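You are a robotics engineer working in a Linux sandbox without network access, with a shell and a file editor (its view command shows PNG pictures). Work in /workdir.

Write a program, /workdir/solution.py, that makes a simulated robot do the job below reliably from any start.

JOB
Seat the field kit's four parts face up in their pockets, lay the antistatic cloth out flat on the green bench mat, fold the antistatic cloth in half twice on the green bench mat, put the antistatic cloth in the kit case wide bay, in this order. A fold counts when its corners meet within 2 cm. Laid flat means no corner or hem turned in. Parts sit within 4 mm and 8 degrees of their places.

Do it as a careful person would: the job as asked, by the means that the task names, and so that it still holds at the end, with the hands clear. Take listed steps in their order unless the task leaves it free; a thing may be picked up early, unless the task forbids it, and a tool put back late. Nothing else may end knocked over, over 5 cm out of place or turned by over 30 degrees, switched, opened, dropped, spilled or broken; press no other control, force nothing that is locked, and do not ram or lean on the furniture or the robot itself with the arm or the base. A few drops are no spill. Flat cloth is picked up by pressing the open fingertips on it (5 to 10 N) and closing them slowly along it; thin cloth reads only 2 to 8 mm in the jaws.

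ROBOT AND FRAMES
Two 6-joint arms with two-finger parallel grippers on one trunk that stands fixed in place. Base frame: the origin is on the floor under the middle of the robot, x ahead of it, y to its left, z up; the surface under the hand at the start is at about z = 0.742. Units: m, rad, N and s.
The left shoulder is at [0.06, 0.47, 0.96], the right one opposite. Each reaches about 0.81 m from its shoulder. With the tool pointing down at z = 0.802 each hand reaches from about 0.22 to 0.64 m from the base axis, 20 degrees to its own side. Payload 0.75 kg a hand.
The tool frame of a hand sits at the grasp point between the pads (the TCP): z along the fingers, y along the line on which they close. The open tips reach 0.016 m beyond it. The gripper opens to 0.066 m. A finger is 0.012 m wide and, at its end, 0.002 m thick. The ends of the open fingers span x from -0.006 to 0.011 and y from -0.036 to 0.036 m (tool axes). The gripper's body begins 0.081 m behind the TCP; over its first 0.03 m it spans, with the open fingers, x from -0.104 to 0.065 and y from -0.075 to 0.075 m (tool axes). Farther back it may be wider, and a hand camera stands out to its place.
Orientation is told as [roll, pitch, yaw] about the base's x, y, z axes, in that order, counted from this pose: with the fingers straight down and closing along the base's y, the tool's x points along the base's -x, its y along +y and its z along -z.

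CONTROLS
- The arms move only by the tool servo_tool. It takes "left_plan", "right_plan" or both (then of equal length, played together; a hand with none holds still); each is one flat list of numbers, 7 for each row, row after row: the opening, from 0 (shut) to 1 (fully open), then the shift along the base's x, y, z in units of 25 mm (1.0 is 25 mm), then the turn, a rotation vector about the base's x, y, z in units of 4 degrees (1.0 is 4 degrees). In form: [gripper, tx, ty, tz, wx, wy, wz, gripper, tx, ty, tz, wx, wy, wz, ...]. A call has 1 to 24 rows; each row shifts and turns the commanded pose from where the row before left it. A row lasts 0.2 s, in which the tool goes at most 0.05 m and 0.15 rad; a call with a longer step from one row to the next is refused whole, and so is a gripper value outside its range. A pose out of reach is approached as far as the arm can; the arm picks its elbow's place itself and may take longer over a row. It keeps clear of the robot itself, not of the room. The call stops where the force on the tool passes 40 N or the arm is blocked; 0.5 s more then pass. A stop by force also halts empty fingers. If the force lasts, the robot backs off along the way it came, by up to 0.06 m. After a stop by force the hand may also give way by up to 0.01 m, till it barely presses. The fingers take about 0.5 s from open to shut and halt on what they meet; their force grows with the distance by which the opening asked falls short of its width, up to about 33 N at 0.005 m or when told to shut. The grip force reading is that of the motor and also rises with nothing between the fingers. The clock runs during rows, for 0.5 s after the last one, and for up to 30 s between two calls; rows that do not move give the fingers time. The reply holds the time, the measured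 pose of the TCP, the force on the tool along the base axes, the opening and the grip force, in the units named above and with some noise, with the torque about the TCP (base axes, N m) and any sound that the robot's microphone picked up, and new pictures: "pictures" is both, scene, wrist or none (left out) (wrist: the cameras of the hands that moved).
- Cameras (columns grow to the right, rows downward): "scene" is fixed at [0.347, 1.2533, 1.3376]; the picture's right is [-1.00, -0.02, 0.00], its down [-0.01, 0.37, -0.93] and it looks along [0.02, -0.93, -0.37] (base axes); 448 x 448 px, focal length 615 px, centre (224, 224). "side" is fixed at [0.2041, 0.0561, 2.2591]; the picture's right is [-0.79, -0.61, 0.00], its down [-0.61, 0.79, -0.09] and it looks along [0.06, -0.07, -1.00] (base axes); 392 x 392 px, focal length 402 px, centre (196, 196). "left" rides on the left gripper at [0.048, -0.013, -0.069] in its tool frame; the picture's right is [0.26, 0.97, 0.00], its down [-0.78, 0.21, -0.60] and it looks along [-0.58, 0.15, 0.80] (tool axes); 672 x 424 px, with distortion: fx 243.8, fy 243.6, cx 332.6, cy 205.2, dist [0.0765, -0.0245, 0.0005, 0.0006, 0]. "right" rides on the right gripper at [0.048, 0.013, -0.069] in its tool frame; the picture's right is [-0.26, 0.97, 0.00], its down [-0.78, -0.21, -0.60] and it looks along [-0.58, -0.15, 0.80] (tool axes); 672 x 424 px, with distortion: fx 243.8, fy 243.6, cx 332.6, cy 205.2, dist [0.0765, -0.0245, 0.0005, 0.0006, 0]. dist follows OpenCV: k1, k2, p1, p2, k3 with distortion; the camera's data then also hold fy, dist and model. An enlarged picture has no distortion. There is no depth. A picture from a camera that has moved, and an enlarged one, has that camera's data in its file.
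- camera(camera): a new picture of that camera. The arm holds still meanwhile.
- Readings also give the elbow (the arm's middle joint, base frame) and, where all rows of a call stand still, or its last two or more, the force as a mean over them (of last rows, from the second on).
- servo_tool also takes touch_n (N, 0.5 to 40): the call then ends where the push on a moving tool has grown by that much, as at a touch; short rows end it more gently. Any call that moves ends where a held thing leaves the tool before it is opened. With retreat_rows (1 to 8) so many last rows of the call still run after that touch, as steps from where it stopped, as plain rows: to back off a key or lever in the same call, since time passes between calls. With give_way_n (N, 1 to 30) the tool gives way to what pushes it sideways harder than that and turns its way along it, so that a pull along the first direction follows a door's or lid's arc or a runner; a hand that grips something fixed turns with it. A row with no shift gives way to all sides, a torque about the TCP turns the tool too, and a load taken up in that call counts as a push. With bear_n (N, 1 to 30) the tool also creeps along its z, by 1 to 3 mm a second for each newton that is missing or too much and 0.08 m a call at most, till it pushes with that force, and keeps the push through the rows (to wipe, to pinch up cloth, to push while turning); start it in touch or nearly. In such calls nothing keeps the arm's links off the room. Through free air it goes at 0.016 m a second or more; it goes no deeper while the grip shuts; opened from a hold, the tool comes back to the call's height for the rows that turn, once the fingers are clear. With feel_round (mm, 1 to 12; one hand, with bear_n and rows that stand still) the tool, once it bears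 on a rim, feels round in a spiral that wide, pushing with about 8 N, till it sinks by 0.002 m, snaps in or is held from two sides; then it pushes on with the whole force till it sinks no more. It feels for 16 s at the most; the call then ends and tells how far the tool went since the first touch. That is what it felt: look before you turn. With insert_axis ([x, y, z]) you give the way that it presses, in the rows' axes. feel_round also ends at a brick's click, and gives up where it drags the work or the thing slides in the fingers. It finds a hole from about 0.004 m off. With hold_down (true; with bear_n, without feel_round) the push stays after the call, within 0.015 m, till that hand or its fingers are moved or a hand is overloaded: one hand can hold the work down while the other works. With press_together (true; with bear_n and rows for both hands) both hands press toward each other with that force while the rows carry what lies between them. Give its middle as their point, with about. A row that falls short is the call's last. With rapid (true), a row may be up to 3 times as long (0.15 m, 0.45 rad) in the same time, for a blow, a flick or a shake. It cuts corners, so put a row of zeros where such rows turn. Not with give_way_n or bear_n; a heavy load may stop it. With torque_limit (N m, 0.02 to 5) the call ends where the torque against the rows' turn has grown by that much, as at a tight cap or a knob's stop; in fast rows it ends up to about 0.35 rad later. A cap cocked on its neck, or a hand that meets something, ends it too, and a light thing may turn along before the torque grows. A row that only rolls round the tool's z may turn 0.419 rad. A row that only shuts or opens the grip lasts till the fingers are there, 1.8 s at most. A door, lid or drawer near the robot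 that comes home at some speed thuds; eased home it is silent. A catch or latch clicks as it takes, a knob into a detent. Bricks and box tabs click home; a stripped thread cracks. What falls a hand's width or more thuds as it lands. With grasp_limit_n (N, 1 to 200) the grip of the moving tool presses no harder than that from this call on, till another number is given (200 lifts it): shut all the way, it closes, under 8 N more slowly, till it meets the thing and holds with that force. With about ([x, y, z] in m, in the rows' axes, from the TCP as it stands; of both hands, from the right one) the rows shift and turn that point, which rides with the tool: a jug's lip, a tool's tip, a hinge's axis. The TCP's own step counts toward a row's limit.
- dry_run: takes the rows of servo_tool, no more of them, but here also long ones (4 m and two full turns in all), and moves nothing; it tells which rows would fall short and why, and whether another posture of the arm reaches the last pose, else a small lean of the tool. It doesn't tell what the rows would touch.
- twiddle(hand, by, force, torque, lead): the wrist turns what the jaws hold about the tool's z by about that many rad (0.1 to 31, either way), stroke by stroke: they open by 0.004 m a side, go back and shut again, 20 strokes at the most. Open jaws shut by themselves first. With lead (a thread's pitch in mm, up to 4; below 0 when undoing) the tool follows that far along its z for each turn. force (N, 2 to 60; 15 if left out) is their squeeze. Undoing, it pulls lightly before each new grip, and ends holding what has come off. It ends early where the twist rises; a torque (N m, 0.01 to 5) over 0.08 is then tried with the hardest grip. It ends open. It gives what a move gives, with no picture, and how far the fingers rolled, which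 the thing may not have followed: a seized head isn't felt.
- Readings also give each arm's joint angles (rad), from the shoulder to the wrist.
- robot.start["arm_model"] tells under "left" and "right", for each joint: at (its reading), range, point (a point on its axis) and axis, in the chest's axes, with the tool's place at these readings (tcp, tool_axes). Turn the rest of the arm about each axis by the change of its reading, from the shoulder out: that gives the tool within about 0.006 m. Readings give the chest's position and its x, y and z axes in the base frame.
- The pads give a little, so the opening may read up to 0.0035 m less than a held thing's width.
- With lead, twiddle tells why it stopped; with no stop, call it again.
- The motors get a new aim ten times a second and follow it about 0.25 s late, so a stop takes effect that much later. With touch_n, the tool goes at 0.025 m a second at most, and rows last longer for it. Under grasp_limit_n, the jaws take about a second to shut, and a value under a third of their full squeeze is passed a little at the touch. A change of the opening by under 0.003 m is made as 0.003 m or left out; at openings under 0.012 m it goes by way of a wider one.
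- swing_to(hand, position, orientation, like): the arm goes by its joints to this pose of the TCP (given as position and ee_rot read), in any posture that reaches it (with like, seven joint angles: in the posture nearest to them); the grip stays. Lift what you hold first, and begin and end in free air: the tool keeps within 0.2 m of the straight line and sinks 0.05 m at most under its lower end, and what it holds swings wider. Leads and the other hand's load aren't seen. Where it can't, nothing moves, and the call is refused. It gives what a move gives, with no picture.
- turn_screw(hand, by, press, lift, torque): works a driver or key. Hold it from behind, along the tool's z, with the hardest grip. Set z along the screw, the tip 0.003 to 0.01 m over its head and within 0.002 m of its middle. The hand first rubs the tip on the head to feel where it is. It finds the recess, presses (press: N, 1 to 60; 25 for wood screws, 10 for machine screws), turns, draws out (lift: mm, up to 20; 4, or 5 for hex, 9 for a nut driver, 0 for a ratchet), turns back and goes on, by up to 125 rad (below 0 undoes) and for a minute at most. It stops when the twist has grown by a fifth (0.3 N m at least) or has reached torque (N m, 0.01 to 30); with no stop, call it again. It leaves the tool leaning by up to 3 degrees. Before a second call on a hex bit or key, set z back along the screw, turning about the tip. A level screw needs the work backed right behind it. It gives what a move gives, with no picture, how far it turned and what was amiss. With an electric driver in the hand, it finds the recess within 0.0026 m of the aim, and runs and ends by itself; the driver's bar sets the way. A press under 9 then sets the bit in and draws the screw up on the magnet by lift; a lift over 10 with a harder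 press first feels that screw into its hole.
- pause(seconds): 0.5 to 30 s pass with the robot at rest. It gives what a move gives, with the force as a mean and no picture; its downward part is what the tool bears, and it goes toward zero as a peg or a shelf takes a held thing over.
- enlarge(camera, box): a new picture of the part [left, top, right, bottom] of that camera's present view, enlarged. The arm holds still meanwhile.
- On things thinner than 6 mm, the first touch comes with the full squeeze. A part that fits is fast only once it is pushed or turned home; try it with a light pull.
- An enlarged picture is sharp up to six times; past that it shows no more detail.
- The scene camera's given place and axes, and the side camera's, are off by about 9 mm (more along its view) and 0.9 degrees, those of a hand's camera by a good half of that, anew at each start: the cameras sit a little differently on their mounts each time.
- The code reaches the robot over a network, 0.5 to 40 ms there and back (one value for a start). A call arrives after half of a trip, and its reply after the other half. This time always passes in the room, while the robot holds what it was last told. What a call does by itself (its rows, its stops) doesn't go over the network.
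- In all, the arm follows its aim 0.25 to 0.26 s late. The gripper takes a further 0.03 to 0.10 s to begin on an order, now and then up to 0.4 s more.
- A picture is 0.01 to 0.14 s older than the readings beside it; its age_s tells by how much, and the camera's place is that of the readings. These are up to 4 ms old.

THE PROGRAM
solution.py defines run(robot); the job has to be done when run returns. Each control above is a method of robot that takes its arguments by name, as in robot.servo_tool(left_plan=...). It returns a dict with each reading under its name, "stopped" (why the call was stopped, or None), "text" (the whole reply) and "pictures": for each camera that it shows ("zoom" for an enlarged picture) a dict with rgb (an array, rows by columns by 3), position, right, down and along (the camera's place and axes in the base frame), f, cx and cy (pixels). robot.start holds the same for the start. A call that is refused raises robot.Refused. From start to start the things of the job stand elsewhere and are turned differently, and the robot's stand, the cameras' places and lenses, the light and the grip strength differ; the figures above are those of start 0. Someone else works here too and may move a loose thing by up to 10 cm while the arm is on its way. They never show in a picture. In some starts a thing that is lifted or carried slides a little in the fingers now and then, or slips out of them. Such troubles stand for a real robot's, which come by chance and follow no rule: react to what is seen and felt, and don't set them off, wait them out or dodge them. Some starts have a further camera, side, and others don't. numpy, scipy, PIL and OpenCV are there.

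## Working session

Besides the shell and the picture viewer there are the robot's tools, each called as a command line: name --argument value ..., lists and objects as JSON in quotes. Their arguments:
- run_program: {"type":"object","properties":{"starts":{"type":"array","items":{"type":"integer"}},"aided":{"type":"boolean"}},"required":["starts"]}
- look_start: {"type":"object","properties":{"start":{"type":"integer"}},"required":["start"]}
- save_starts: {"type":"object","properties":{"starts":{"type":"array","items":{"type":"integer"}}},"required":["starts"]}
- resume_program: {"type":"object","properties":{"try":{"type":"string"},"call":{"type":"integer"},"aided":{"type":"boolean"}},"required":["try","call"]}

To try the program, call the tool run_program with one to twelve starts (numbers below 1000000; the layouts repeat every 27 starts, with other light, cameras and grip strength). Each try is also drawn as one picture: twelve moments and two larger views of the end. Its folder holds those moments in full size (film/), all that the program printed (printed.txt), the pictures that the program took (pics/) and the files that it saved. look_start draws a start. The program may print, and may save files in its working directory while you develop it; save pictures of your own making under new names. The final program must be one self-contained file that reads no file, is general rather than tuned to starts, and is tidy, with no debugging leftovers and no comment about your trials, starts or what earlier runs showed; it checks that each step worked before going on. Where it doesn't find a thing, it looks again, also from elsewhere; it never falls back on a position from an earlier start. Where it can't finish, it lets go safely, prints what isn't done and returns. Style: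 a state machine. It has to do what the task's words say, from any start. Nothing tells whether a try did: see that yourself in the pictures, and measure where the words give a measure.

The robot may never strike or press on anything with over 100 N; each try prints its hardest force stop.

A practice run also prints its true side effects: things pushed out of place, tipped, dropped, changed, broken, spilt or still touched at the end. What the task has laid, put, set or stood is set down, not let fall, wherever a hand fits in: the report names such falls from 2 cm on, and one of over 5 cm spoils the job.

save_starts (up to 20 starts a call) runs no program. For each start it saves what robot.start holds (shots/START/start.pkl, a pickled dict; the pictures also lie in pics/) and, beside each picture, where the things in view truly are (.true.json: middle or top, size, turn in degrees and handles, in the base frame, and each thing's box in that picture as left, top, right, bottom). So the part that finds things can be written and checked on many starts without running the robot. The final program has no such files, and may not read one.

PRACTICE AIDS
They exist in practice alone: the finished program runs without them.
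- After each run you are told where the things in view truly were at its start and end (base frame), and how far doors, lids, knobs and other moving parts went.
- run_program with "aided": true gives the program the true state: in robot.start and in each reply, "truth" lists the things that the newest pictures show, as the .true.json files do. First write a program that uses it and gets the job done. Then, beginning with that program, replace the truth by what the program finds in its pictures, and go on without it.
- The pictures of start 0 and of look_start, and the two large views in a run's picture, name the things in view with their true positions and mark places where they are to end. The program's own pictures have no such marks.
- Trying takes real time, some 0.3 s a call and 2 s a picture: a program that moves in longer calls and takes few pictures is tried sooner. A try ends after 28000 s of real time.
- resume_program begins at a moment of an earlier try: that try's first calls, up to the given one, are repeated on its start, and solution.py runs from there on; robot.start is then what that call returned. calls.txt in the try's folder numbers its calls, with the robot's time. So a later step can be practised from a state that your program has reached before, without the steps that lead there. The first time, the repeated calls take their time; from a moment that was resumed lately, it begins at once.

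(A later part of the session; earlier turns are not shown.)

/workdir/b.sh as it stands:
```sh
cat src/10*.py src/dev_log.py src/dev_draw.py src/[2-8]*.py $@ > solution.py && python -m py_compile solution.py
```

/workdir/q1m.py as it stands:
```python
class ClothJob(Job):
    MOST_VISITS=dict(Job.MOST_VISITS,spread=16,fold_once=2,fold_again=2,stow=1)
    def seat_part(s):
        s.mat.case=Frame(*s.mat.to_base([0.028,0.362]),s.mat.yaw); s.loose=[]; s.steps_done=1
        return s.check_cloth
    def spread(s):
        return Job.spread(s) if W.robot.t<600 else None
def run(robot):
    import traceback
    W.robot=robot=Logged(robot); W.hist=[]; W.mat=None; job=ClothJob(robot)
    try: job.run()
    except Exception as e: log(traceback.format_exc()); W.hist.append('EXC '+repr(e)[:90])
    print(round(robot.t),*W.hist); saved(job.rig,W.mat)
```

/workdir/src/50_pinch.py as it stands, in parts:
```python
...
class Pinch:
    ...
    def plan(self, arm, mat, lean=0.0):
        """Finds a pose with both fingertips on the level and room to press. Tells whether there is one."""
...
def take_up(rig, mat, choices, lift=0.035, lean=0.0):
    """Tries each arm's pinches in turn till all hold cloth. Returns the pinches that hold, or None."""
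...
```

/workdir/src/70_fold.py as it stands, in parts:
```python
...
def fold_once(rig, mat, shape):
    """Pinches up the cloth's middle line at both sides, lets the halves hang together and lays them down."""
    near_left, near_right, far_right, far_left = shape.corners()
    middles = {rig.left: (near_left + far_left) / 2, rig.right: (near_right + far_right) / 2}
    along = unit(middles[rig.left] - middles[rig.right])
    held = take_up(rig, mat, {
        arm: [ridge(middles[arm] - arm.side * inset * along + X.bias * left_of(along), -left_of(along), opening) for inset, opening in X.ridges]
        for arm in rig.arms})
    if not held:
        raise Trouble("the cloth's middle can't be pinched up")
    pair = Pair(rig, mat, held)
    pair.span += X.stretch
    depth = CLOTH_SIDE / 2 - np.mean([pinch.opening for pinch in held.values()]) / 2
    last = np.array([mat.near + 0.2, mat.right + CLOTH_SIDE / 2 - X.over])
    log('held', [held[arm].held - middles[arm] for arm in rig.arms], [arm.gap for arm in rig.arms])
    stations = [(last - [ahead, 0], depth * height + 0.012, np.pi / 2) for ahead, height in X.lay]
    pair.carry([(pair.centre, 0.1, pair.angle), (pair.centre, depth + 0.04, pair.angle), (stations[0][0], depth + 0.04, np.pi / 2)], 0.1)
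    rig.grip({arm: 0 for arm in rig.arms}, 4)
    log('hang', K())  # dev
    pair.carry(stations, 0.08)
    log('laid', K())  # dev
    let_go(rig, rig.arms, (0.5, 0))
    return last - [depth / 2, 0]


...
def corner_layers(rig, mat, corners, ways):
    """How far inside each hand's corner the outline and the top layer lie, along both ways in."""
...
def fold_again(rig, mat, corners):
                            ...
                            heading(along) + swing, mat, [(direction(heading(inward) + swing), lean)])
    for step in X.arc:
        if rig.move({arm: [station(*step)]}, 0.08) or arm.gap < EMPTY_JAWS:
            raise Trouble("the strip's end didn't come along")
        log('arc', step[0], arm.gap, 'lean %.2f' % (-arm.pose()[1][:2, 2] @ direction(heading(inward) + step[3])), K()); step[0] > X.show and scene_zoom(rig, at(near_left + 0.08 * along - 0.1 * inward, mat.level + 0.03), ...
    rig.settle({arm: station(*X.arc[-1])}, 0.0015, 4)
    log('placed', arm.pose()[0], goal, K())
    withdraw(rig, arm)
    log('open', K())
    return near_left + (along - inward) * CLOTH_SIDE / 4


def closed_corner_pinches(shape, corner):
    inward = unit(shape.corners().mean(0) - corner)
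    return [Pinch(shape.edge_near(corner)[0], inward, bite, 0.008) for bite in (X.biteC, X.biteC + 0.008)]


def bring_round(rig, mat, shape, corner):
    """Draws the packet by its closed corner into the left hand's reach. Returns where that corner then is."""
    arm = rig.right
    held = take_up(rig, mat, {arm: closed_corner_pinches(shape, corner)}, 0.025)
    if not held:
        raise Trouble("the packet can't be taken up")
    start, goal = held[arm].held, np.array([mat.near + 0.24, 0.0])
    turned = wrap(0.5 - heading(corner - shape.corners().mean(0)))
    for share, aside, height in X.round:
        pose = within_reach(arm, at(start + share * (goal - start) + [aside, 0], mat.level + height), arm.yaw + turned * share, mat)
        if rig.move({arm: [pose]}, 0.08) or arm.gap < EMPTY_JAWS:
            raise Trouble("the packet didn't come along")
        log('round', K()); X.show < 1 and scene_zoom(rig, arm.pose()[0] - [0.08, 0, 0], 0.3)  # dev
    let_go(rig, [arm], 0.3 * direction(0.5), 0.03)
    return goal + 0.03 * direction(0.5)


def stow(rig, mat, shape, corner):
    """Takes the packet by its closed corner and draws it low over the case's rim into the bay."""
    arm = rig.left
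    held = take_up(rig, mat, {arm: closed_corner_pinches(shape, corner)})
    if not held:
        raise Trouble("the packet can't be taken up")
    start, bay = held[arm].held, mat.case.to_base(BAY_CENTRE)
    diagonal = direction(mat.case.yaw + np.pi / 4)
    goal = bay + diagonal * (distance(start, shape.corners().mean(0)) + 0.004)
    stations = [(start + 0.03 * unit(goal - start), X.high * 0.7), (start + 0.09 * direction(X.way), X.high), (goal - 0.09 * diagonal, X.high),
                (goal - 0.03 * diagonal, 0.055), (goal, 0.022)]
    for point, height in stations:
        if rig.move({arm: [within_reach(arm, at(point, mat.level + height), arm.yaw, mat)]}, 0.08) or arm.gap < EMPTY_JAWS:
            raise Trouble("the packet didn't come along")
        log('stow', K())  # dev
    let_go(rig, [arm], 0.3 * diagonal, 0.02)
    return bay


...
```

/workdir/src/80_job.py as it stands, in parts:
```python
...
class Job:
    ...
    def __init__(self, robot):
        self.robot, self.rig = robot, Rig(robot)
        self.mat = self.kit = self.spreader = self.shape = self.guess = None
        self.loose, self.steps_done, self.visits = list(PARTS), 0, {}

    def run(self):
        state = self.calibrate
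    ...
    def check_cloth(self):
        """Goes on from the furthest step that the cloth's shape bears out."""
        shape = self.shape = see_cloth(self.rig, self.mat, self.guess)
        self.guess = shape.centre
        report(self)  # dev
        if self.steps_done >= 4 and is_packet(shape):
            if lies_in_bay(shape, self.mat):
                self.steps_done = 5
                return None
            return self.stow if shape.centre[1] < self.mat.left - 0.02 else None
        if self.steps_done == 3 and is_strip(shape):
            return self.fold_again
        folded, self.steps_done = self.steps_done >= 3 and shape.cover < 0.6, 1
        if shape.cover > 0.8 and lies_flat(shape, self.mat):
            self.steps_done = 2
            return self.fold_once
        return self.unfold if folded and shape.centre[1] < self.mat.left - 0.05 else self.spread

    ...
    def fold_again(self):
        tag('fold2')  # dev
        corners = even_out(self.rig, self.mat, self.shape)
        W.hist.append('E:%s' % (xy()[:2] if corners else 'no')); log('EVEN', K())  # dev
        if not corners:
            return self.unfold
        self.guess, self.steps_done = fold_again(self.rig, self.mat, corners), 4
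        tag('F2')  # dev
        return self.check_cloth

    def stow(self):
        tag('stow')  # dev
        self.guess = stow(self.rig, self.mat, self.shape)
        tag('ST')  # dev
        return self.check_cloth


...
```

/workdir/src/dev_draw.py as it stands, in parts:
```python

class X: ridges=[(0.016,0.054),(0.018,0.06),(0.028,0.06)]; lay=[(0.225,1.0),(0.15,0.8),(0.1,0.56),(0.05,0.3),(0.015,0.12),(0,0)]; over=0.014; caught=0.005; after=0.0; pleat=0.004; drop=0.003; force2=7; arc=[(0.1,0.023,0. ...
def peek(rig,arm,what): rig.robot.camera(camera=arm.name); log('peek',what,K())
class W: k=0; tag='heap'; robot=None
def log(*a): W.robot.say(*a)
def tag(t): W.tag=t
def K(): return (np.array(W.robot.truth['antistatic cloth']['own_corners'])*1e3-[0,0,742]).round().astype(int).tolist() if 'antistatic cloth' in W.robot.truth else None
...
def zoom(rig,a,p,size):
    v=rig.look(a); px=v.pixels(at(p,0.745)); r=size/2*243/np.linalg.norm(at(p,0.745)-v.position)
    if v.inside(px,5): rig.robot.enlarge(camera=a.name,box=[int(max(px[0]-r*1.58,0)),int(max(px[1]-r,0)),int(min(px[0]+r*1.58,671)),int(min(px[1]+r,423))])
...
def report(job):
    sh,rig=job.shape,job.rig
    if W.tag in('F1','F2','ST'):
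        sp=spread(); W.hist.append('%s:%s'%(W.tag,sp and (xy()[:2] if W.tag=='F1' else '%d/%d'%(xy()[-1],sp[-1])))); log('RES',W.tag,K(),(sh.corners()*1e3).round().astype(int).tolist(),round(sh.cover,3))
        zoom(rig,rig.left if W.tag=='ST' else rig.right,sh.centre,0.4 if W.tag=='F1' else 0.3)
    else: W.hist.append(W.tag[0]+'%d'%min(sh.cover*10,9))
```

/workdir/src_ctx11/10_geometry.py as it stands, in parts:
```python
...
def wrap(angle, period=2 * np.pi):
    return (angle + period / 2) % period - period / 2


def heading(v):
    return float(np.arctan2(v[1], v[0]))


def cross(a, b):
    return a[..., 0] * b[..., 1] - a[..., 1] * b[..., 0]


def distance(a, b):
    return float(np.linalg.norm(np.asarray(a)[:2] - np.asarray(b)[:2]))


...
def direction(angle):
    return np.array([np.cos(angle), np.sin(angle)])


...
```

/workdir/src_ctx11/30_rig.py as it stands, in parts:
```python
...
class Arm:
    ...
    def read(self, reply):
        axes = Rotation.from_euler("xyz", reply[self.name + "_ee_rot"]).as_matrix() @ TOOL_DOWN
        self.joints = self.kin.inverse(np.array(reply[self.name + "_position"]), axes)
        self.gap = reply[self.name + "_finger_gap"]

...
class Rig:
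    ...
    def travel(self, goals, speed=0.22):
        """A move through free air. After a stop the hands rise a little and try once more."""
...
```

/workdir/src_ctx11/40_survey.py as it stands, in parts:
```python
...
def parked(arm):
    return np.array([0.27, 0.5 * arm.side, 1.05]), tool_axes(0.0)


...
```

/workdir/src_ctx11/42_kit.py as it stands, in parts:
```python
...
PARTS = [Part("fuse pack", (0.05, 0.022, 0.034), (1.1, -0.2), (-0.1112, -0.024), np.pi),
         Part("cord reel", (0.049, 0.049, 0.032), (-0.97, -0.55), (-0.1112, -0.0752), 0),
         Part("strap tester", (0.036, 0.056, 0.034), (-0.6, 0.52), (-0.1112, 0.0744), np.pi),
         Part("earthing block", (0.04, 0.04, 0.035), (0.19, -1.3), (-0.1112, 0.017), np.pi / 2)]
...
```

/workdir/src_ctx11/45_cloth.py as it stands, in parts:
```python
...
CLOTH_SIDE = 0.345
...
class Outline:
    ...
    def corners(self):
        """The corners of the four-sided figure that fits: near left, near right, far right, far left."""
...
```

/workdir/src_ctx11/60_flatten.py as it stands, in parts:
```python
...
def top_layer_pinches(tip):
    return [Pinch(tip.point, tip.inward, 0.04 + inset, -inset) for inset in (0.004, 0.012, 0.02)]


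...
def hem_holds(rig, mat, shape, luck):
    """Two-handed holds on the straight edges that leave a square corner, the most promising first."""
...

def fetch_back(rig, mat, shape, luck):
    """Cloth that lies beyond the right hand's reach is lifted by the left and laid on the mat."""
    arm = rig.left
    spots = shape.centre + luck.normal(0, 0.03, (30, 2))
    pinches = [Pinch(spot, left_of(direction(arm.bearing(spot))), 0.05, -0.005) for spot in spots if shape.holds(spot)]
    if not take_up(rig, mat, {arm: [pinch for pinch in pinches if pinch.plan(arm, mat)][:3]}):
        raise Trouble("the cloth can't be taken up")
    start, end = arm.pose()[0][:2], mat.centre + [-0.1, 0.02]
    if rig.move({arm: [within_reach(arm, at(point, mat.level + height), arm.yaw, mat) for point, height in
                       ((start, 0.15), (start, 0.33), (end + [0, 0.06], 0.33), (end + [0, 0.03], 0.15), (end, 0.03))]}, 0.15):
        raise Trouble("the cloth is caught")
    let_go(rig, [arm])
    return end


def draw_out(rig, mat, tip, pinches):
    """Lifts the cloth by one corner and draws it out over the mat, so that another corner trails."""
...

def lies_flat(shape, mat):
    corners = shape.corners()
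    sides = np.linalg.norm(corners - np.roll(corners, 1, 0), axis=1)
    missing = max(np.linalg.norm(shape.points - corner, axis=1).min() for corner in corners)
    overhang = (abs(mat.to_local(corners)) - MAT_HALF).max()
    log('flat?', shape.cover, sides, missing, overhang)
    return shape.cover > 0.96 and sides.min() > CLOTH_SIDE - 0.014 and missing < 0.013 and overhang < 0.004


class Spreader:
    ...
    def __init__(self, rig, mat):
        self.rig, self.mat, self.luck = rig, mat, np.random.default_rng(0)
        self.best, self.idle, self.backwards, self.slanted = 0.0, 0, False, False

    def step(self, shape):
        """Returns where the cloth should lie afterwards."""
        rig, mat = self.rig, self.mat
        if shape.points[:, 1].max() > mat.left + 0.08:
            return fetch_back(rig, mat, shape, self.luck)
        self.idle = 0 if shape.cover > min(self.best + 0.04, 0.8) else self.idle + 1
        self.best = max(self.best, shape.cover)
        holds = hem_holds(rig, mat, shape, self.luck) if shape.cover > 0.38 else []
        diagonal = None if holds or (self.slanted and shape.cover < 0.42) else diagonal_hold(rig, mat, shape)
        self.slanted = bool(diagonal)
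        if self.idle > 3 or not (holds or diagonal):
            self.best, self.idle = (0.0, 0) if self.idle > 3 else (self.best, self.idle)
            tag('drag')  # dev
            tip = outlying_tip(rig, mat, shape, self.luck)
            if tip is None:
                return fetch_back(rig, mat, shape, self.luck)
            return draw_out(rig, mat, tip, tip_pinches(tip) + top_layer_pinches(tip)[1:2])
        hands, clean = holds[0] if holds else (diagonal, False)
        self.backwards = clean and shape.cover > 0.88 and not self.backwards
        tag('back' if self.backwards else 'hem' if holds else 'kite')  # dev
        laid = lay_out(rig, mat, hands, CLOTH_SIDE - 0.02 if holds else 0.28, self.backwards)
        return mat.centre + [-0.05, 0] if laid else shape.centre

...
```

View /workdir/v/a.png

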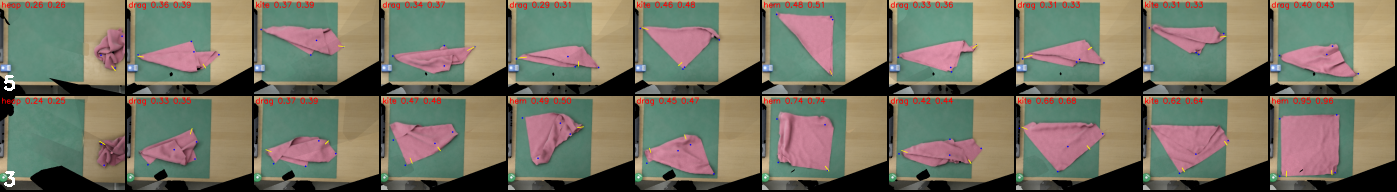

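```bash
cd /workdir; cp -r src src_ctx12; python - <<'E'
import re
def sub(f,a,b):
    s=open(f).read(); assert s.count(a)==1,(f,a,s.count(a)); open(f,'w').write(s.replace(a,b))
F='src/60_flatten.py'
sub(F,'''def lies_flat(shape, mat):
''','''def lies_flat(shape, mat, leeway):
    """Whether the outline is the full square, on the mat. Leeway, from 0 to 1, allows for ripples and raised corners."""
''')
sub(F,'''    return shape.cover > 0.96 and sides.min() > CLOTH_SIDE - 0.014 and missing < 0.013 and overhang < 0.004
''','''    return (shape.cover > 0.955 - 0.022 * leeway and sides.min() > CLOTH_SIDE - 0.015 - 0.008 * leeway
            and missing < 0.016 + 0.005 * leeway and overhang < 0.004)
''')
sub(F,'''def fetch_back(rig''','''def side_tip(rig, mat, shape):
    """The corner farthest from the long axis of drawn-out cloth, if the right hand can take it."""
    if shape.length < 0.37 or len(shape.tips) < 3:
        return None
    one, other = max(itertools.combinations([tip.point for tip in shape.tips], 2), key=lambda pair: distance(*pair))
    tip = max(shape.tips, key=lambda tip: abs(cross(other - one, tip.point - one)))
    return tip if top_layer_pinches(tip)[0].plan(rig.right, mat) else None


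def fetch_back(rig''')
sub(F,'''        if self.idle > 3 or not (holds or diagonal):
            self.best, self.idle = (0.0, 0) if self.idle > 3 else (self.best, self.idle)
            tag('drag')  # dev
''','''        if self.idle > 3 or not (holds or diagonal):
            doubled = self.idle > 1 or self.hemmed and shape.cover < 0.56
            self.best, self.idle = (0.0, 0) if self.idle > 3 else (self.best, self.idle)
            self.hemmed, tip = False, doubled and side_tip(rig, mat, shape)
            if tip:
                tag('side')  # dev
                self.best, self.idle = 0.0, 0
                return draw_out(rig, mat, tip, top_layer_pinches(tip))
            tag('drag')  # dev
''')
sub(F,'''        self.backwards = clean and''','''        self.hemmed = bool(holds)
        self.backwards = clean and''')
sub(F,"self.best, self.idle, self.backwards, self.slanted = 0.0, 0, False, False","self.best, self.idle, self.backwards, self.slanted, self.hemmed = 0.0, 0, False, False, False")
sub(F,"        holds = hem_holds(rig, mat, shape, self.luck) if shape.cover > 0.38 else []\n","        holds = hem_holds(rig, mat, shape, self.luck) if shape.cover > (0.56 if self.hemmed else 0.38) else []\n")
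sub(F,"diagonal = None if holds or (self.slanted and shape.cover < 0.42) else","diagonal = None if holds or shape.cover < max(0.42 * self.slanted, 0.56 * self.hemmed) else")
F='src/70_fold.py'
sub(F,"last = np.array([mat.near + 0.2, mat.right + CLOTH_SIDE / 2 - X.over])","tow = max(mat.right + CLOTH_SIDE - X.over - X.lefty, 0)\n    last = np.array([mat.near + 0.205 + X.slant * tow, mat.right + CLOTH_SIDE / 2 - X.over])")
sub(F,"""    log('open', K())
""","""    log('open', K())
    rig.travel({arm: parked(arm)})  # dev
    log('AFTER', corner_layers(rig, mat, {left: near_left}, {left: ways})[left].ravel() * 1e3); zoom(rig, left, near_left + 0.03 * ways.sum(0), 0.1)  # dev
""")
sub(F,'''def closed_corner_pinches(shape, corner):
    inward''','''def closed_corner_pinches(shape, pointing):
    """Pinches on the packet's corner that points about this way from its middle."""
    corner = max(shape.corners(), key=lambda corner: corner @ direction(pointing))
    inward''')
sub(F,'''def bring_round(rig, mat, shape, corner):
    """Draws the packet by its closed corner into the left hand's reach. Returns where that corner then is."""
    arm = rig.right
    held = take_up(rig, mat, {arm: closed_corner_pinches(shape, corner)}, 0.025)''','''def bring_round(rig, mat, pinches):
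    """Draws the packet by its closed corner into the left hand's reach. Returns where it then lies."""
    arm = rig.right
    held = take_up(rig, mat, {arm: pinches}, 0.025)''')
sub(F,"turned = wrap(0.5 - heading(corner - shape.corners().mean(0)))","turned = wrap(0.5 - heading(-held[arm].inward))")
sub(F,"return goal + 0.03 * direction(0.5)","return goal - 0.09 * direction(0.5)")
sub(F,"def stow(rig, mat, shape, corner):","def stow(rig, mat, shape, pinches):")
sub(F,"held = take_up(rig, mat, {arm: closed_corner_pinches(shape, corner)})","held = take_up(rig, mat, {arm: pinches})")
F='src/80_job.py'
sub(F,"            return self.stow if shape.centre[1] < self.mat.left - 0.02 else None\n","            return self.stow\n")
sub(F,'''        if shape.cover > 0.8 and lies_flat(shape, self.mat):
            self.steps_done = 2
            return self.fold_once
''','''        if shape.cover > 0.8 and lies_flat(shape, self.mat, min(self.near_misses / 3, 1)):
            self.steps_done = 2
            return self.fold_once
        self.near_misses += shape.cover > 0.9
''')
sub(F,"        tag('F2')  # dev\n","        self.pointing = -np.pi / 4\n        tag('F2')  # dev\n")
sub(F,'''        self.guess = stow(self.rig, self.mat, self.shape)
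        tag('ST')  # dev
''','''        rig, mat, pinches = self.rig, self.mat, closed_corner_pinches(self.shape, self.pointing)
        if self.shape.centre[1] < mat.left and (self.pointing < 0 or not pinches[0].plan(rig.left, mat)):
            self.guess, self.pointing = bring_round(rig, mat, pinches), 0.5
            tag('BR')  # dev
        else:
            rig.travel({rig.right: parked(rig.right)})
            self.guess, self.pointing = stow(rig, mat, self.shape, pinches), np.pi / 4
            tag('ST')  # dev
''')
sub(F,"        self.loose, self.steps_done, self.visits = list(PARTS), 0, {}\n","        self.loose, self.steps_done, self.visits = list(PARTS), 0, {}\n        self.near_misses, self.pointing = 0, 0.0\n")
F='src/dev_draw.py'
sub(F,"out2=-0.002","out2=0.004"); sub(F,"show=0.5","show=2"); sub(F,"if W.tag in('F1','F2','ST'):","if W.tag in('F1','F2','ST','BR'):")
sub('q1m.py',"spread=16,fold_once=2,fold_again=2,stow=1","spread=16,fold_once=2,fold_again=2,stow=4"); sub('q1m.py','t<600','t<640')
E
sh b.sh q1m.py; python chk.py; cat fo.py
```

```text
undefined resumed in run
unused: ['PRESS_ON_CLOTH', 'glance', 'guarded', 'peek', 'run']
X missing set()
import sys,re,glob,numpy as np
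# fo.py RUN starts... : compact fold report; corners ordered L1 L2 (left bottom, top) L4 L3 (right bottom, top)
def Ks(l): 
    m=re.search(r'\[\[.*?\]\]',l); return np.array(eval(m.group(0))) if m else None
for st in sys.argv[2:]:
    print('==',st); order=None
    for l in open('runs/%s_start%s/log.txt'%(sys.argv[1],st)):
        w=l.split()
        if len(w)<3: continue
        nums=lambda i:np.array(re.findall(r'\[([^\[\]]*)\]',l)[i].split(),float)
        if w[2]=='SEEN': flat=Ks(l)
        if w[2]=='held':
            near=np.argsort(flat[:,0]); order=[max(near[2:],key=lambda i:flat[i,1]),max(near[:2],key=lambda i:flat[i,1]),min(near[2:],key=lambda i:flat[i,1]),min(near[:2],key=lambda i:flat[i,1])]
            print('flat z',flat[order,2],'held',re.sub(r'\s+','',''.join(re.findall(r'array\((.*?)\)',l))))
        def pair(k): k=k[order]; return 'L%s z%d,%d R%s z%d,%d'%(((k[1]-k[0])*[1,-1,0])[:2].tolist(),k[0,2],k[1,2],(k[3]-k[2])[:2].tolist(),k[2,2],k[3,2])
        def rel(k): k=k[order]; return ' '.join(str((q-k[0]*[1,1,0]).tolist()).replace(' ','') for q in k[[1,3,2]])
        if w[2]=='layers':
            a=nums(0); s='%s[%.0f,%.0f]'%(w[3][0],a[2]-a[0],a[3]-a[1])
            if w[3]=='left': first=s
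            else: print('  see',first,s,'true',pair(Ks(l)).replace(', ',','))
        if w[2]=='rub': print('    rub',w[3][0],nums(0).round().astype(int),nums(1)[:2].round().astype(int),'dz%.0f'%nums(3)[2],end='' if w[3]=='left' else '\n')
        if w[2]=='overhang': print('  over',w[3][:5])
        if w[2]=='taken': k=Ks(l)[order]; print('  taken',(k[3]-k[2]).tolist(),'z',k[2,2],end='')
        if w[2] in('placed','open') or w[2:4] in(['RES','F2'],['RES','ST']): print(' ',w[2] if w[2]!='RES' else w[3],rel(Ks(l)),end='\n' if w[2]=='RES' else '')
```

run_program --starts '[3,5,8,9,15,16,17,19,20,1,4,11]' --aided true

```text
start 3: the program ran to its end; ended at 702 s after 579 calls; force stops 0; side effects: none; picture: runs/072_start3/film.png
truly, at the start (base frame, m): strap tester middle [0.332, 0.181, 0.757], turned -105.0 degrees; earthing block middle [0.329, 0.248, 0.759], turned -81.0 degrees; fuse pack middle [0.368, 0.352, 0.757], turned 118.0 degrees; cord reel middle [0.264, 0.06, 0.756], turned -126.0 degrees; antistatic cloth middle [0.443, -0.589, 0.759], its own corners [[0.342, -0.54, 0.741], [0.464, -0.523, 0.741], [0.484, -0.696, 0.741], [0.372, -0.681, 0.741]], 25% lying open; green bench mat top [0.501, -0.19, 0.742], turned -90.0 degrees; kit case wide bay top [0.565, 0.172, 0.744], turned -90.0 degrees; kit case middle [0.528, 0.172, 0.753], turned -180.0 degrees
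truly, at the end (base frame, m): strap tester middle [0.332, 0.181, 0.757], turned -105.0 degrees; earthing block middle [0.329, 0.248, 0.759], turned -81.0 degrees; fuse pack middle [0.368, 0.352, 0.757], turned 118.0 degrees; cord reel middle [0.264, 0.06, 0.756], turned -126.0 degrees; antistatic cloth middle [0.438, -0.222, 0.751], its own corners [[0.514, -0.302, 0.743], [0.512, -0.424, 0.741], [0.336, -0.301, 0.747], [0.413, 0.011, 0.743]], 44% lying open; green bench mat top [0.501, -0.19, 0.742], turned -90.0 degrees; kit case wide bay top [0.565, 0.172, 0.744], turned -90.0 degrees; red tape gun middle [0.484, 0.495, 0.769], turned 8.0 degrees; shipping carton back bottom flap middle [0.336, 0.735, 0.751], turned to 0.0 degrees (shut 90.0, open 0.0); shipping carton back wall middle [0.425, 0.735, 0.751], turned to 178.0 degrees (shut 90.0, open 0.0)
truly, parts that move: shipping carton right bottom flap turns from 90 (shut) to 0 (open) degrees: -0 at the start, -0 to -0 on the way, -0 at the end; shipping carton back bottom flap turns from 90 (shut) to 0 (open) degrees: 0 at the start, 0 to 0 on the way, 0 at the end; shipping carton right wall turns from 90 (shut) to 0 (open) degrees: 2 at the start, 2 to 2 on the way, 2 at the end; shipping carton back wall turns from 90 (shut) to 0 (open) degrees: 178 at the start, 178 to 178 on the way, 178 at the end
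not done: laying the cloth flat, folding it once, folding it again, stowing it
702 h2 d3 d3 k4 d4 h8 h9 h9 F1:[6, 10] E:[2, 5] F2:10/18 BR:9/15 u4

start 5: the program ran to its end; ended at 656 s after 492 calls; force stops 0; side effects: none; picture: runs/072_start5/film.png
truly, at the start (base frame, m): strap tester middle [0.343, 0.145, 0.758], turned -180.0 degrees; earthing block middle [0.331, 0.42, 0.759], turned -29.0 degrees; fuse pack middle [0.429, 0.436, 0.757], turned -100.0 degrees; cord reel middle [0.311, 0.27, 0.756], turned 82.0 degrees; antistatic cloth middle [0.457, -0.467, 0.759], its own corners [[0.35, -0.495, 0.741], [0.424, -0.414, 0.741], [0.533, -0.535, 0.741], [0.507, -0.593, 0.741]], 26% lying open; green bench mat top [0.501, -0.09, 0.742], turned -90.0 degrees; kit case wide bay top [0.565, 0.272, 0.744], turned -90.0 degrees; kit case middle [0.528, 0.272, 0.753], turned -180.0 degrees
truly, at the end (base frame, m): strap tester middle [0.343, 0.145, 0.758], turned -180.0 degrees; earthing block middle [0.331, 0.42, 0.759], turned -29.0 degrees; fuse pack middle [0.429, 0.436, 0.757], turned -100.0 degrees; cord reel middle [0.311, 0.27, 0.756], turned 82.0 degrees; antistatic cloth middle [0.452, -0.059, 0.744], its own corners [[0.623, -0.23, 0.749], [0.288, -0.226, 0.743], [0.285, 0.112, 0.744], [0.622, 0.092, 0.743]], 98% lying open; green bench mat top [0.501, -0.09, 0.742], turned -90.0 degrees; kit case wide bay top [0.565, 0.272, 0.744], turned -90.0 degrees; red tape gun middle [0.484, 0.595, 0.769], turned 8.0 degrees
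not done: laying the cloth flat, folding it once, folding it again, stowing it
656 h2 d3 k2 d4 d3 k3 s2 d3 k2 s4 h5 d4 h9

start 8: the program ran to its end; ended at 917 s after 747 calls; force stops 0; side effects: none; picture: runs/072_start8/film.png
truly, at the start (base frame, m): strap tester middle [0.319, 0.242, 0.757], turned -68.0 degrees; earthing block middle [0.305, 0.331, 0.759], turned 131.0 degrees; fuse pack middle [0.354, 0.471, 0.757], turned 96.0 degrees; cord reel middle [0.298, 0.161, 0.756], turned 58.0 degrees; antistatic cloth middle [0.493, -0.432, 0.758], its own corners [[0.383, -0.421, 0.741], [0.474, -0.371, 0.743], [0.561, -0.511, 0.741], [0.467, -0.517, 0.763]], 25% lying open; green bench mat top [0.5, -0.09, 0.742], turned -90.0 degrees; kit case wide bay top [0.565, 0.272, 0.744], turned -90.0 degrees; kit case middle [0.528, 0.272, 0.753], turned -180.0 degrees
truly, at the end (base frame, m): strap tester middle [0.319, 0.242, 0.757], turned -68.0 degrees; earthing block middle [0.305, 0.331, 0.759], turned 131.0 degrees; fuse pack middle [0.354, 0.471, 0.757], turned 96.0 degrees; cord reel middle [0.298, 0.161, 0.756], turned 58.0 degrees; antistatic cloth middle [0.42, -0.015, 0.755], its own corners [[0.421, -0.185, 0.753], [0.42, 0.111, 0.743], [0.418, 0.114, 0.763], [0.41, 0.087, 0.768]], 28% lying open; green bench mat top [0.5, -0.09, 0.742], turned -90.0 degrees; kit case wide bay top [0.565, 0.272, 0.744], turned -90.0 degrees; red tape gun middle [0.484, 0.595, 0.769], turned 8.0 degrees
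truly, parts that move: shipping carton right bottom flap turns from 90 (shut) to 0 (open) degrees: -0 at the start, -0 to -0 on the way, -0 at the end
not done: laying the cloth flat, folding it once, folding it again, stowing it
917 h2 d3 d5 d5 k6 h6 h9 b9 h9 h9 h8 h9 h9 F1:[17, 44] E:[19, 21] F2:41/44 BR:39/45 u2

start 9: the program ran to its end; ended at 706 s after 602 calls; force stops 1, the hardest at 40 N; side effects: none; picture: runs/072_start9/film.png
truly, at the start (base frame, m): strap tester middle [0.321, 0.417, 0.757], turned 47.0 degrees; earthing block middle [0.328, 0.279, 0.759], turned -89.0 degrees; fuse pack middle [0.3, 0.185, 0.757], turned 32.0 degrees; cord reel middle [0.316, 0.122, 0.756], turned -90.0 degrees; antistatic cloth middle [0.504, -0.512, 0.76], its own corners [[0.387, -0.538, 0.741], [0.475, -0.454, 0.741], [0.59, -0.57, 0.741], [0.527, -0.661, 0.741]], 30% lying open; green bench mat top [0.5, -0.14, 0.742], turned -90.0 degrees; kit case wide bay top [0.565, 0.222, 0.744], turned -90.0 degrees; kit case middle [0.528, 0.222, 0.753], turned -180.0 degrees
truly, at the end (base frame, m): strap tester middle [0.321, 0.417, 0.757], turned 47.0 degrees; earthing block middle [0.328, 0.279, 0.759], turned -89.0 degrees; fuse pack middle [0.3, 0.185, 0.757], turned 32.0 degrees; cord reel middle [0.316, 0.122, 0.756], turned -90.0 degrees; antistatic cloth middle [0.575, 0.222, 0.755], its own corners [[0.674, 0.172, 0.759], [0.474, 0.153, 0.752], [0.497, 0.119, 0.745], [0.461, 0.157, 0.757]], 28% lying open; green bench mat top [0.5, -0.14, 0.742], turned -90.0 degrees; kit case wide bay top [0.565, 0.222, 0.744], turned -90.0 degrees; red tape gun middle [0.484, 0.545, 0.769], turned 8.0 degrees; shipping carton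 back bottom flap middle [0.337, 0.785, 0.751], turned to 0.0 degrees (shut 90.0, open 0.0); shipping carton right wall middle [0.425, 0.755, 0.744], turned to 2.0 degrees (shut 90.0, open 0.0); shipping carton back wall middle [0.425, 0.785, 0.751], turned to 178.0 degrees (shut 90.0, open 0.0)
truly, parts that move: shipping carton right bottom flap turns from 90 (shut) to 0 (open) degrees: -0 at the start, -0 to -0 on the way, -0 at the end; shipping carton back bottom flap turns from 90 (shut) to 0 (open) degrees: 0 at the start, 0 to 0 on the way, 0 at the end; shipping carton right wall turns from 90 (shut) to 0 (open) degrees: 2 at the start, 2 to 2 on the way, 2 at the end; shipping carton back wall turns from 90 (shut) to 0 (open) degrees: 178 at the start, 178 to 178 on the way, 178 at the end
stow: the packet can't be taken up
stow: the packet can't be taken up
not done: stowing it
706 h2 d4 k3 d2 k5 h9 b9 F1:[13, 33] E:[4, 15] F2:284/284 BR:272/272 ST:214/214 s3 s3

start 15: the program ran to its end; ended at 692 s after 541 calls; force stops 0; side effects: none; picture: runs/072_start15/film.png
truly, at the start (base frame, m): strap tester middle [0.433, 0.44, 0.757], turned 127.0 degrees; earthing block middle [0.303, 0.289, 0.759], turned -92.0 degrees; fuse pack middle [0.315, 0.428, 0.757], turned 168.0 degrees; cord reel middle [0.319, 0.181, 0.756], turned 135.0 degrees; antistatic cloth middle [0.525, -0.394, 0.758], its own corners [[0.406, -0.391, 0.741], [0.524, -0.341, 0.741], [0.601, -0.467, 0.741], [0.533, -0.441, 0.784]], 25% lying open; green bench mat top [0.5, -0.09, 0.742], turned -90.0 degrees; kit case wide bay top [0.565, 0.272, 0.744], turned -90.0 degrees; kit case middle [0.528, 0.272, 0.753], turned -180.0 degrees
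truly, at the end (base frame, m): strap tester middle [0.433, 0.44, 0.757], turned 127.0 degrees; earthing block middle [0.303, 0.289, 0.759], turned -92.0 degrees; fuse pack middle [0.315, 0.428, 0.757], turned 168.0 degrees; cord reel middle [0.319, 0.181, 0.756], turned 135.0 degrees; antistatic cloth middle [0.455, -0.082, 0.744], its own corners [[0.632, -0.246, 0.75], [0.625, 0.083, 0.743], [0.277, 0.088, 0.743], [0.309, -0.238, 0.761]], 97% lying open; green bench mat top [0.5, -0.09, 0.742], turned -90.0 degrees; kit case wide bay top [0.565, 0.272, 0.744], turned -90.0 degrees; red tape gun middle [0.484, 0.595, 0.769], turned 8.0 degrees
truly, parts that move: shipping carton right bottom flap turns from 90 (shut) to 0 (open) degrees: -0 at the start, -0 to -0 on the way, -0 at the end
spread: the cloth slipped out of a hand
not done: laying the cloth flat, folding it once, folding it again, stowing it
692 h2 d3 d3 k3 s3 d4 h1 d3 d4 h8 h9 h9

start 16: the program ran to its end; ended at 663 s after 538 calls; force stops 0; side effects: none; picture: runs/072_start16/film.png
truly, at the start (base frame, m): strap tester middle [0.347, 0.232, 0.757], turned -86.0 degrees; earthing block middle [0.361, 0.359, 0.759], turned -35.0 degrees; fuse pack middle [0.368, 0.448, 0.757], turned 132.0 degrees; cord reel middle [0.357, 0.157, 0.756], turned -164.0 degrees; antistatic cloth middle [0.479, -0.503, 0.758], its own corners [[0.369, -0.473, 0.741], [0.478, -0.444, 0.741], [0.548, -0.602, 0.741], [0.445, -0.567, 0.751]], 27% lying open; green bench mat top [0.551, -0.09, 0.742], turned -90.0 degrees; kit case wide bay top [0.615, 0.272, 0.744], turned -90.0 degrees; kit case middle [0.578, 0.272, 0.753], turned -180.0 degrees
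truly, at the end (base frame, m): strap tester middle [0.347, 0.232, 0.757], turned -86.0 degrees; earthing block middle [0.361, 0.359, 0.759], turned -35.0 degrees; fuse pack middle [0.368, 0.448, 0.757], turned 132.0 degrees; cord reel middle [0.357, 0.157, 0.756], turned -164.0 degrees; antistatic cloth middle [0.461, -0.072, 0.752], its own corners [[0.397, -0.213, 0.765], [0.444, -0.242, 0.757], [0.323, 0.013, 0.743], [0.435, 0.005, 0.743]], 39% lying open; green bench mat top [0.551, -0.09, 0.742], turned -90.0 degrees; kit case wide bay top [0.615, 0.272, 0.744], turned -90.0 degrees; red tape gun middle [0.534, 0.595, 0.769], turned 8.0 degrees
not done: laying the cloth flat, folding it once, folding it again, stowing it
663 h2 d3 k6 h8 h9 F1:[17, 33] E:[4, 12] F2:13/15 BR:13/14 u2 d4 h4 d3

start 17: the program ran to its end; ended at 736 s after 609 calls; force stops 0; side effects: none; picture: runs/072_start17/film.png
truly, at the start (base frame, m): strap tester middle [0.313, 0.3, 0.757], turned -85.0 degrees; earthing block middle [0.413, 0.451, 0.759], turned -77.0 degrees; fuse pack middle [0.301, 0.373, 0.757], turned -8.0 degrees; cord reel middle [0.312, 0.185, 0.756], turned -99.0 degrees; antistatic cloth middle [0.45, -0.503, 0.758], its own corners [[0.319, -0.489, 0.741], [0.443, -0.444, 0.741], [0.526, -0.598, 0.741], [0.433, -0.604, 0.741]], 27% lying open; green bench mat top [0.5, -0.09, 0.742], turned -90.0 degrees; kit case wide bay top [0.565, 0.272, 0.744], turned -90.0 degrees; kit case middle [0.528, 0.272, 0.753], turned -180.0 degrees
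truly, at the end (base frame, m): strap tester middle [0.313, 0.3, 0.757], turned -85.0 degrees; earthing block middle [0.413, 0.451, 0.759], turned -77.0 degrees; fuse pack middle [0.301, 0.373, 0.757], turned -8.0 degrees; cord reel middle [0.312, 0.185, 0.756], turned -99.0 degrees; antistatic cloth middle [0.409, -0.128, 0.75], its own corners [[0.387, -0.16, 0.743], [0.407, -0.354, 0.741], [0.397, -0.194, 0.744], [0.417, 0.106, 0.751]], 60% lying open; green bench mat top [0.5, -0.09, 0.742], turned -90.0 degrees; kit case wide bay top [0.565, 0.272, 0.744], turned -90.0 degrees; red tape gun middle [0.484, 0.595, 0.769], turned 8.0 degrees
spread: the cloth slipped out of a hand
not done: laying the cloth flat, folding it once, folding it again, stowing it
736 h2 d3 k5 h9 b1 d3 d4 h9 F1:[5, 16] E:[8, 8] F2:24/30 BR:23/31 u5

start 19: the program ran to its end; ended at 736 s after 607 calls; force stops 0; side effects: none; picture: runs/072_start19/film.png
truly, at the start (base frame, m): strap tester middle [0.308, 0.267, 0.757], turned 107.0 degrees; earthing block middle [0.325, 0.346, 0.759], turned 73.0 degrees; fuse pack middle [0.438, 0.433, 0.757], turned 172.0 degrees; cord reel middle [0.303, 0.174, 0.756], turned -107.0 degrees; antistatic cloth middle [0.487, -0.506, 0.758], its own corners [[0.384, -0.493, 0.741], [0.492, -0.459, 0.741], [0.542, -0.602, 0.741], [0.462, -0.61, 0.741]], 25% lying open; green bench mat top [0.5, -0.09, 0.742], turned -90.0 degrees; kit case wide bay top [0.565, 0.272, 0.744], turned -90.0 degrees; kit case middle [0.528, 0.272, 0.753], turned -180.0 degrees
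truly, at the end (base frame, m): strap tester middle [0.308, 0.267, 0.757], turned 107.0 degrees; earthing block middle [0.325, 0.346, 0.759], turned 73.0 degrees; fuse pack middle [0.438, 0.433, 0.757], turned 172.0 degrees; cord reel middle [0.303, 0.174, 0.756], turned -107.0 degrees; antistatic cloth middle [0.362, -0.176, 0.753], its own corners [[0.221, -0.116, 0.722], [0.355, 0.002, 0.757], [0.359, -0.328, 0.741], [0.326, -0.087, 0.753]], 36% lying open; green bench mat top [0.5, -0.09, 0.742], turned -90.0 degrees; kit case wide bay top [0.565, 0.272, 0.744], turned -90.0 degrees; red tape gun middle [0.484, 0.595, 0.769], turned 8.0 degrees
not done: laying the cloth flat, folding it once, folding it again, stowing it
736 h2 d3 k5 h8 h8 h9 h9 F1:[35, 37] E:[9, 21] F2:333/333 u3

start 20: the program ran to its end; ended at 696 s after 588 calls; force stops 0; side effects: none; picture: runs/072_start20/film.png
truly, at the start (base frame, m): strap tester middle [0.322, 0.195, 0.757], turned -92.0 degrees; earthing block middle [0.295, 0.272, 0.759], turned -55.0 degrees; fuse pack middle [0.299, 0.373, 0.757], turned 107.0 degrees; cord reel middle [0.297, 0.135, 0.756], turned -95.0 degrees; antistatic cloth middle [0.451, -0.492, 0.757], its own corners [[0.338, -0.521, 0.741], [0.443, -0.442, 0.741], [0.536, -0.563, 0.741], [0.442, -0.655, 0.741]], 32% lying open; green bench mat top [0.5, -0.14, 0.742], turned -90.0 degrees; kit case wide bay top [0.565, 0.222, 0.744], turned -90.0 degrees; kit case middle [0.528, 0.222, 0.753], turned -180.0 degrees
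truly, at the end (base frame, m): strap tester middle [0.322, 0.195, 0.757], turned -92.0 degrees; earthing block middle [0.295, 0.272, 0.759], turned -55.0 degrees; fuse pack middle [0.299, 0.373, 0.757], turned 107.0 degrees; cord reel middle [0.297, 0.135, 0.756], turned -95.0 degrees; antistatic cloth middle [0.508, -0.112, 0.748], its own corners [[0.536, 0.107, 0.75], [0.388, -0.032, 0.757], [0.505, -0.321, 0.743], [0.407, -0.194, 0.743]], 52% lying open; green bench mat top [0.5, -0.14, 0.742], turned -90.0 degrees; kit case wide bay top [0.565, 0.222, 0.744], turned -90.0 degrees; red tape gun middle [0.484, 0.545, 0.769], turned 8.0 degrees; shipping carton back bottom flap middle [0.337, 0.785, 0.751], turned to 0.0 degrees (shut 90.0, open 0.0); shipping carton back wall middle [0.425, 0.785, 0.751], turned to 178.0 degrees (shut 90.0, open 0.0)
truly, parts that move: shipping carton right bottom flap turns from 90 (shut) to 0 (open) degrees: -0 at the start, -0 to -0 on the way, -0 at the end; shipping carton back bottom flap turns from 90 (shut) to 0 (open) degrees: 0 at the start, 0 to 0 on the way, 0 at the end; shipping carton right wall turns from 90 (shut) to 0 (open) degrees: 2 at the start, 2 to 2 on the way, 2 at the end; shipping carton back wall turns from 90 (shut) to 0 (open) degrees: 178 at the start, 178 to 178 on the way, 178 at the end
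not done: laying the cloth flat, folding it once, folding it again, stowing it
696 h3 d4 k3 d4 h9 F1:[27, 28] E:[3, 7] F2:6/9 BR:11/12 u4 s3 d4 k5

start 1: the program ran to its end; ended at 694 s after 568 calls; force stops 3, the hardest at 40 N; side effects: none; picture: runs/072_start1/film.png
truly, at the start (base frame, m): strap tester middle [0.32, 0.3, 0.757], turned -81.0 degrees; earthing block middle [0.301, 0.394, 0.759], turned -101.0 degrees; fuse pack middle [0.426, 0.458, 0.757], turned -155.0 degrees; cord reel middle [0.305, 0.181, 0.756], turned -57.0 degrees; antistatic cloth middle [0.409, -0.445, 0.758], its own corners [[0.301, -0.461, 0.741], [0.378, -0.381, 0.741], [0.504, -0.503, 0.741], [0.391, -0.55, 0.741]], 28% lying open; green bench mat top [0.5, -0.09, 0.742], turned -90.0 degrees; kit case wide bay top [0.565, 0.272, 0.744], turned -90.0 degrees; kit case middle [0.528, 0.272, 0.753], turned -180.0 degrees
truly, at the end (base frame, m): strap tester middle [0.32, 0.3, 0.757], turned -81.0 degrees; earthing block middle [0.301, 0.394, 0.759], turned -101.0 degrees; fuse pack middle [0.426, 0.458, 0.757], turned -155.0 degrees; cord reel middle [0.305, 0.181, 0.756], turned -57.0 degrees; antistatic cloth middle [0.406, -0.079, 0.752], its own corners [[0.34, 0.029, 0.753], [0.364, -0.045, 0.745], [0.373, -0.275, 0.749], [0.35, -0.215, 0.749]], 38% lying open; green bench mat top [0.5, -0.09, 0.742], turned -90.0 degrees; kit case wide bay top [0.565, 0.272, 0.744], turned -90.0 degrees; red tape gun middle [0.484, 0.595, 0.769], turned 8.0 degrees; kit case middle [0.528, 0.272, 0.753], turned -180.0 degrees
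not done: laying the cloth flat, folding it once, folding it again, stowing it
694 h2 d4 h6 k5 h8 h9 F1:[3, 5] E:[1, 5] F2:13/22 BR:12/19 u5 s3 d3

start 4: the program ran to its end; ended at 712 s after 571 calls; force stops 0; side effects: none; picture: runs/072_start4/film.png
truly, at the start (base frame, m): strap tester middle [0.316, 0.225, 0.757], turned 111.0 degrees; earthing block middle [0.443, 0.462, 0.759], turned -124.0 degrees; fuse pack middle [0.331, 0.481, 0.757], turned 179.0 degrees; cord reel middle [0.303, 0.305, 0.756], turned 123.0 degrees; antistatic cloth middle [0.511, -0.452, 0.757], its own corners [[0.38, -0.437, 0.741], [0.513, -0.388, 0.741], [0.569, -0.545, 0.741], [0.492, -0.563, 0.741]], 27% lying open; green bench mat top [0.5, -0.09, 0.742], turned -90.0 degrees; kit case wide bay top [0.565, 0.272, 0.744], turned -90.0 degrees; kit case middle [0.528, 0.272, 0.753], turned -180.0 degrees
truly, at the end (base frame, m): strap tester middle [0.316, 0.225, 0.757], turned 111.0 degrees; earthing block middle [0.443, 0.462, 0.759], turned -124.0 degrees; fuse pack middle [0.331, 0.481, 0.757], turned 179.0 degrees; cord reel middle [0.303, 0.305, 0.756], turned 123.0 degrees; antistatic cloth middle [0.51, -0.026, 0.749], its own corners [[0.621, -0.226, 0.745], [0.317, -0.094, 0.756], [0.492, 0.13, 0.746], [0.543, 0.081, 0.743]], 66% lying open; green bench mat top [0.5, -0.09, 0.742], turned -90.0 degrees; kit case wide bay top [0.565, 0.272, 0.744], turned -90.0 degrees; red tape gun middle [0.484, 0.595, 0.769], turned 8.0 degrees
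not done: laying the cloth flat, folding it once, folding it again, stowing it
712 h2 d4 k6 h9 b9 F1:[13, 26] E:[2, 6] F2:30/35 BR:14/20 u3 d3 d4 h6

start 11: the program ran to its end; ended at 549 s after 468 calls; force stops 0; side effects: none; picture: runs/072_start11/film.png
truly, at the start (base frame, m): strap tester middle [0.33, 0.26, 0.757], turned -84.0 degrees; earthing block middle [0.341, 0.45, 0.759], turned -131.0 degrees; fuse pack middle [0.316, 0.361, 0.757], turned -65.0 degrees; cord reel middle [0.305, 0.181, 0.756], turned 57.0 degrees; antistatic cloth middle [0.458, -0.533, 0.76], its own corners [[0.358, -0.523, 0.741], [0.457, -0.471, 0.741], [0.497, -0.631, 0.741], [0.423, -0.649, 0.764]], 28% lying open; green bench mat top [0.5, -0.09, 0.742], turned -90.0 degrees; kit case wide bay top [0.565, 0.272, 0.744], turned -90.0 degrees; kit case middle [0.528, 0.272, 0.753], turned -180.0 degrees
truly, at the end (base frame, m): strap tester middle [0.33, 0.26, 0.757], turned -84.0 degrees; earthing block middle [0.341, 0.45, 0.759], turned -131.0 degrees; fuse pack middle [0.316, 0.361, 0.757], turned -65.0 degrees; cord reel middle [0.305, 0.181, 0.756], turned 57.0 degrees; antistatic cloth middle [0.572, 0.26, 0.749], its own corners [[0.505, 0.166, 0.753], [0.494, 0.167, 0.745], [0.515, 0.163, 0.755], [0.495, 0.178, 0.745]], 26% lying open; green bench mat top [0.5, -0.09, 0.742], turned -90.0 degrees; kit case wide bay top [0.565, 0.272, 0.744], turned -90.0 degrees; red tape gun middle [0.484, 0.595, 0.769], turned 8.0 degrees
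done
549 h2 d3 k3 d4 k6 h9 F1:[23, 37] E:[8, 12] F2:31/31 BR:29/29 ST:25/27
```

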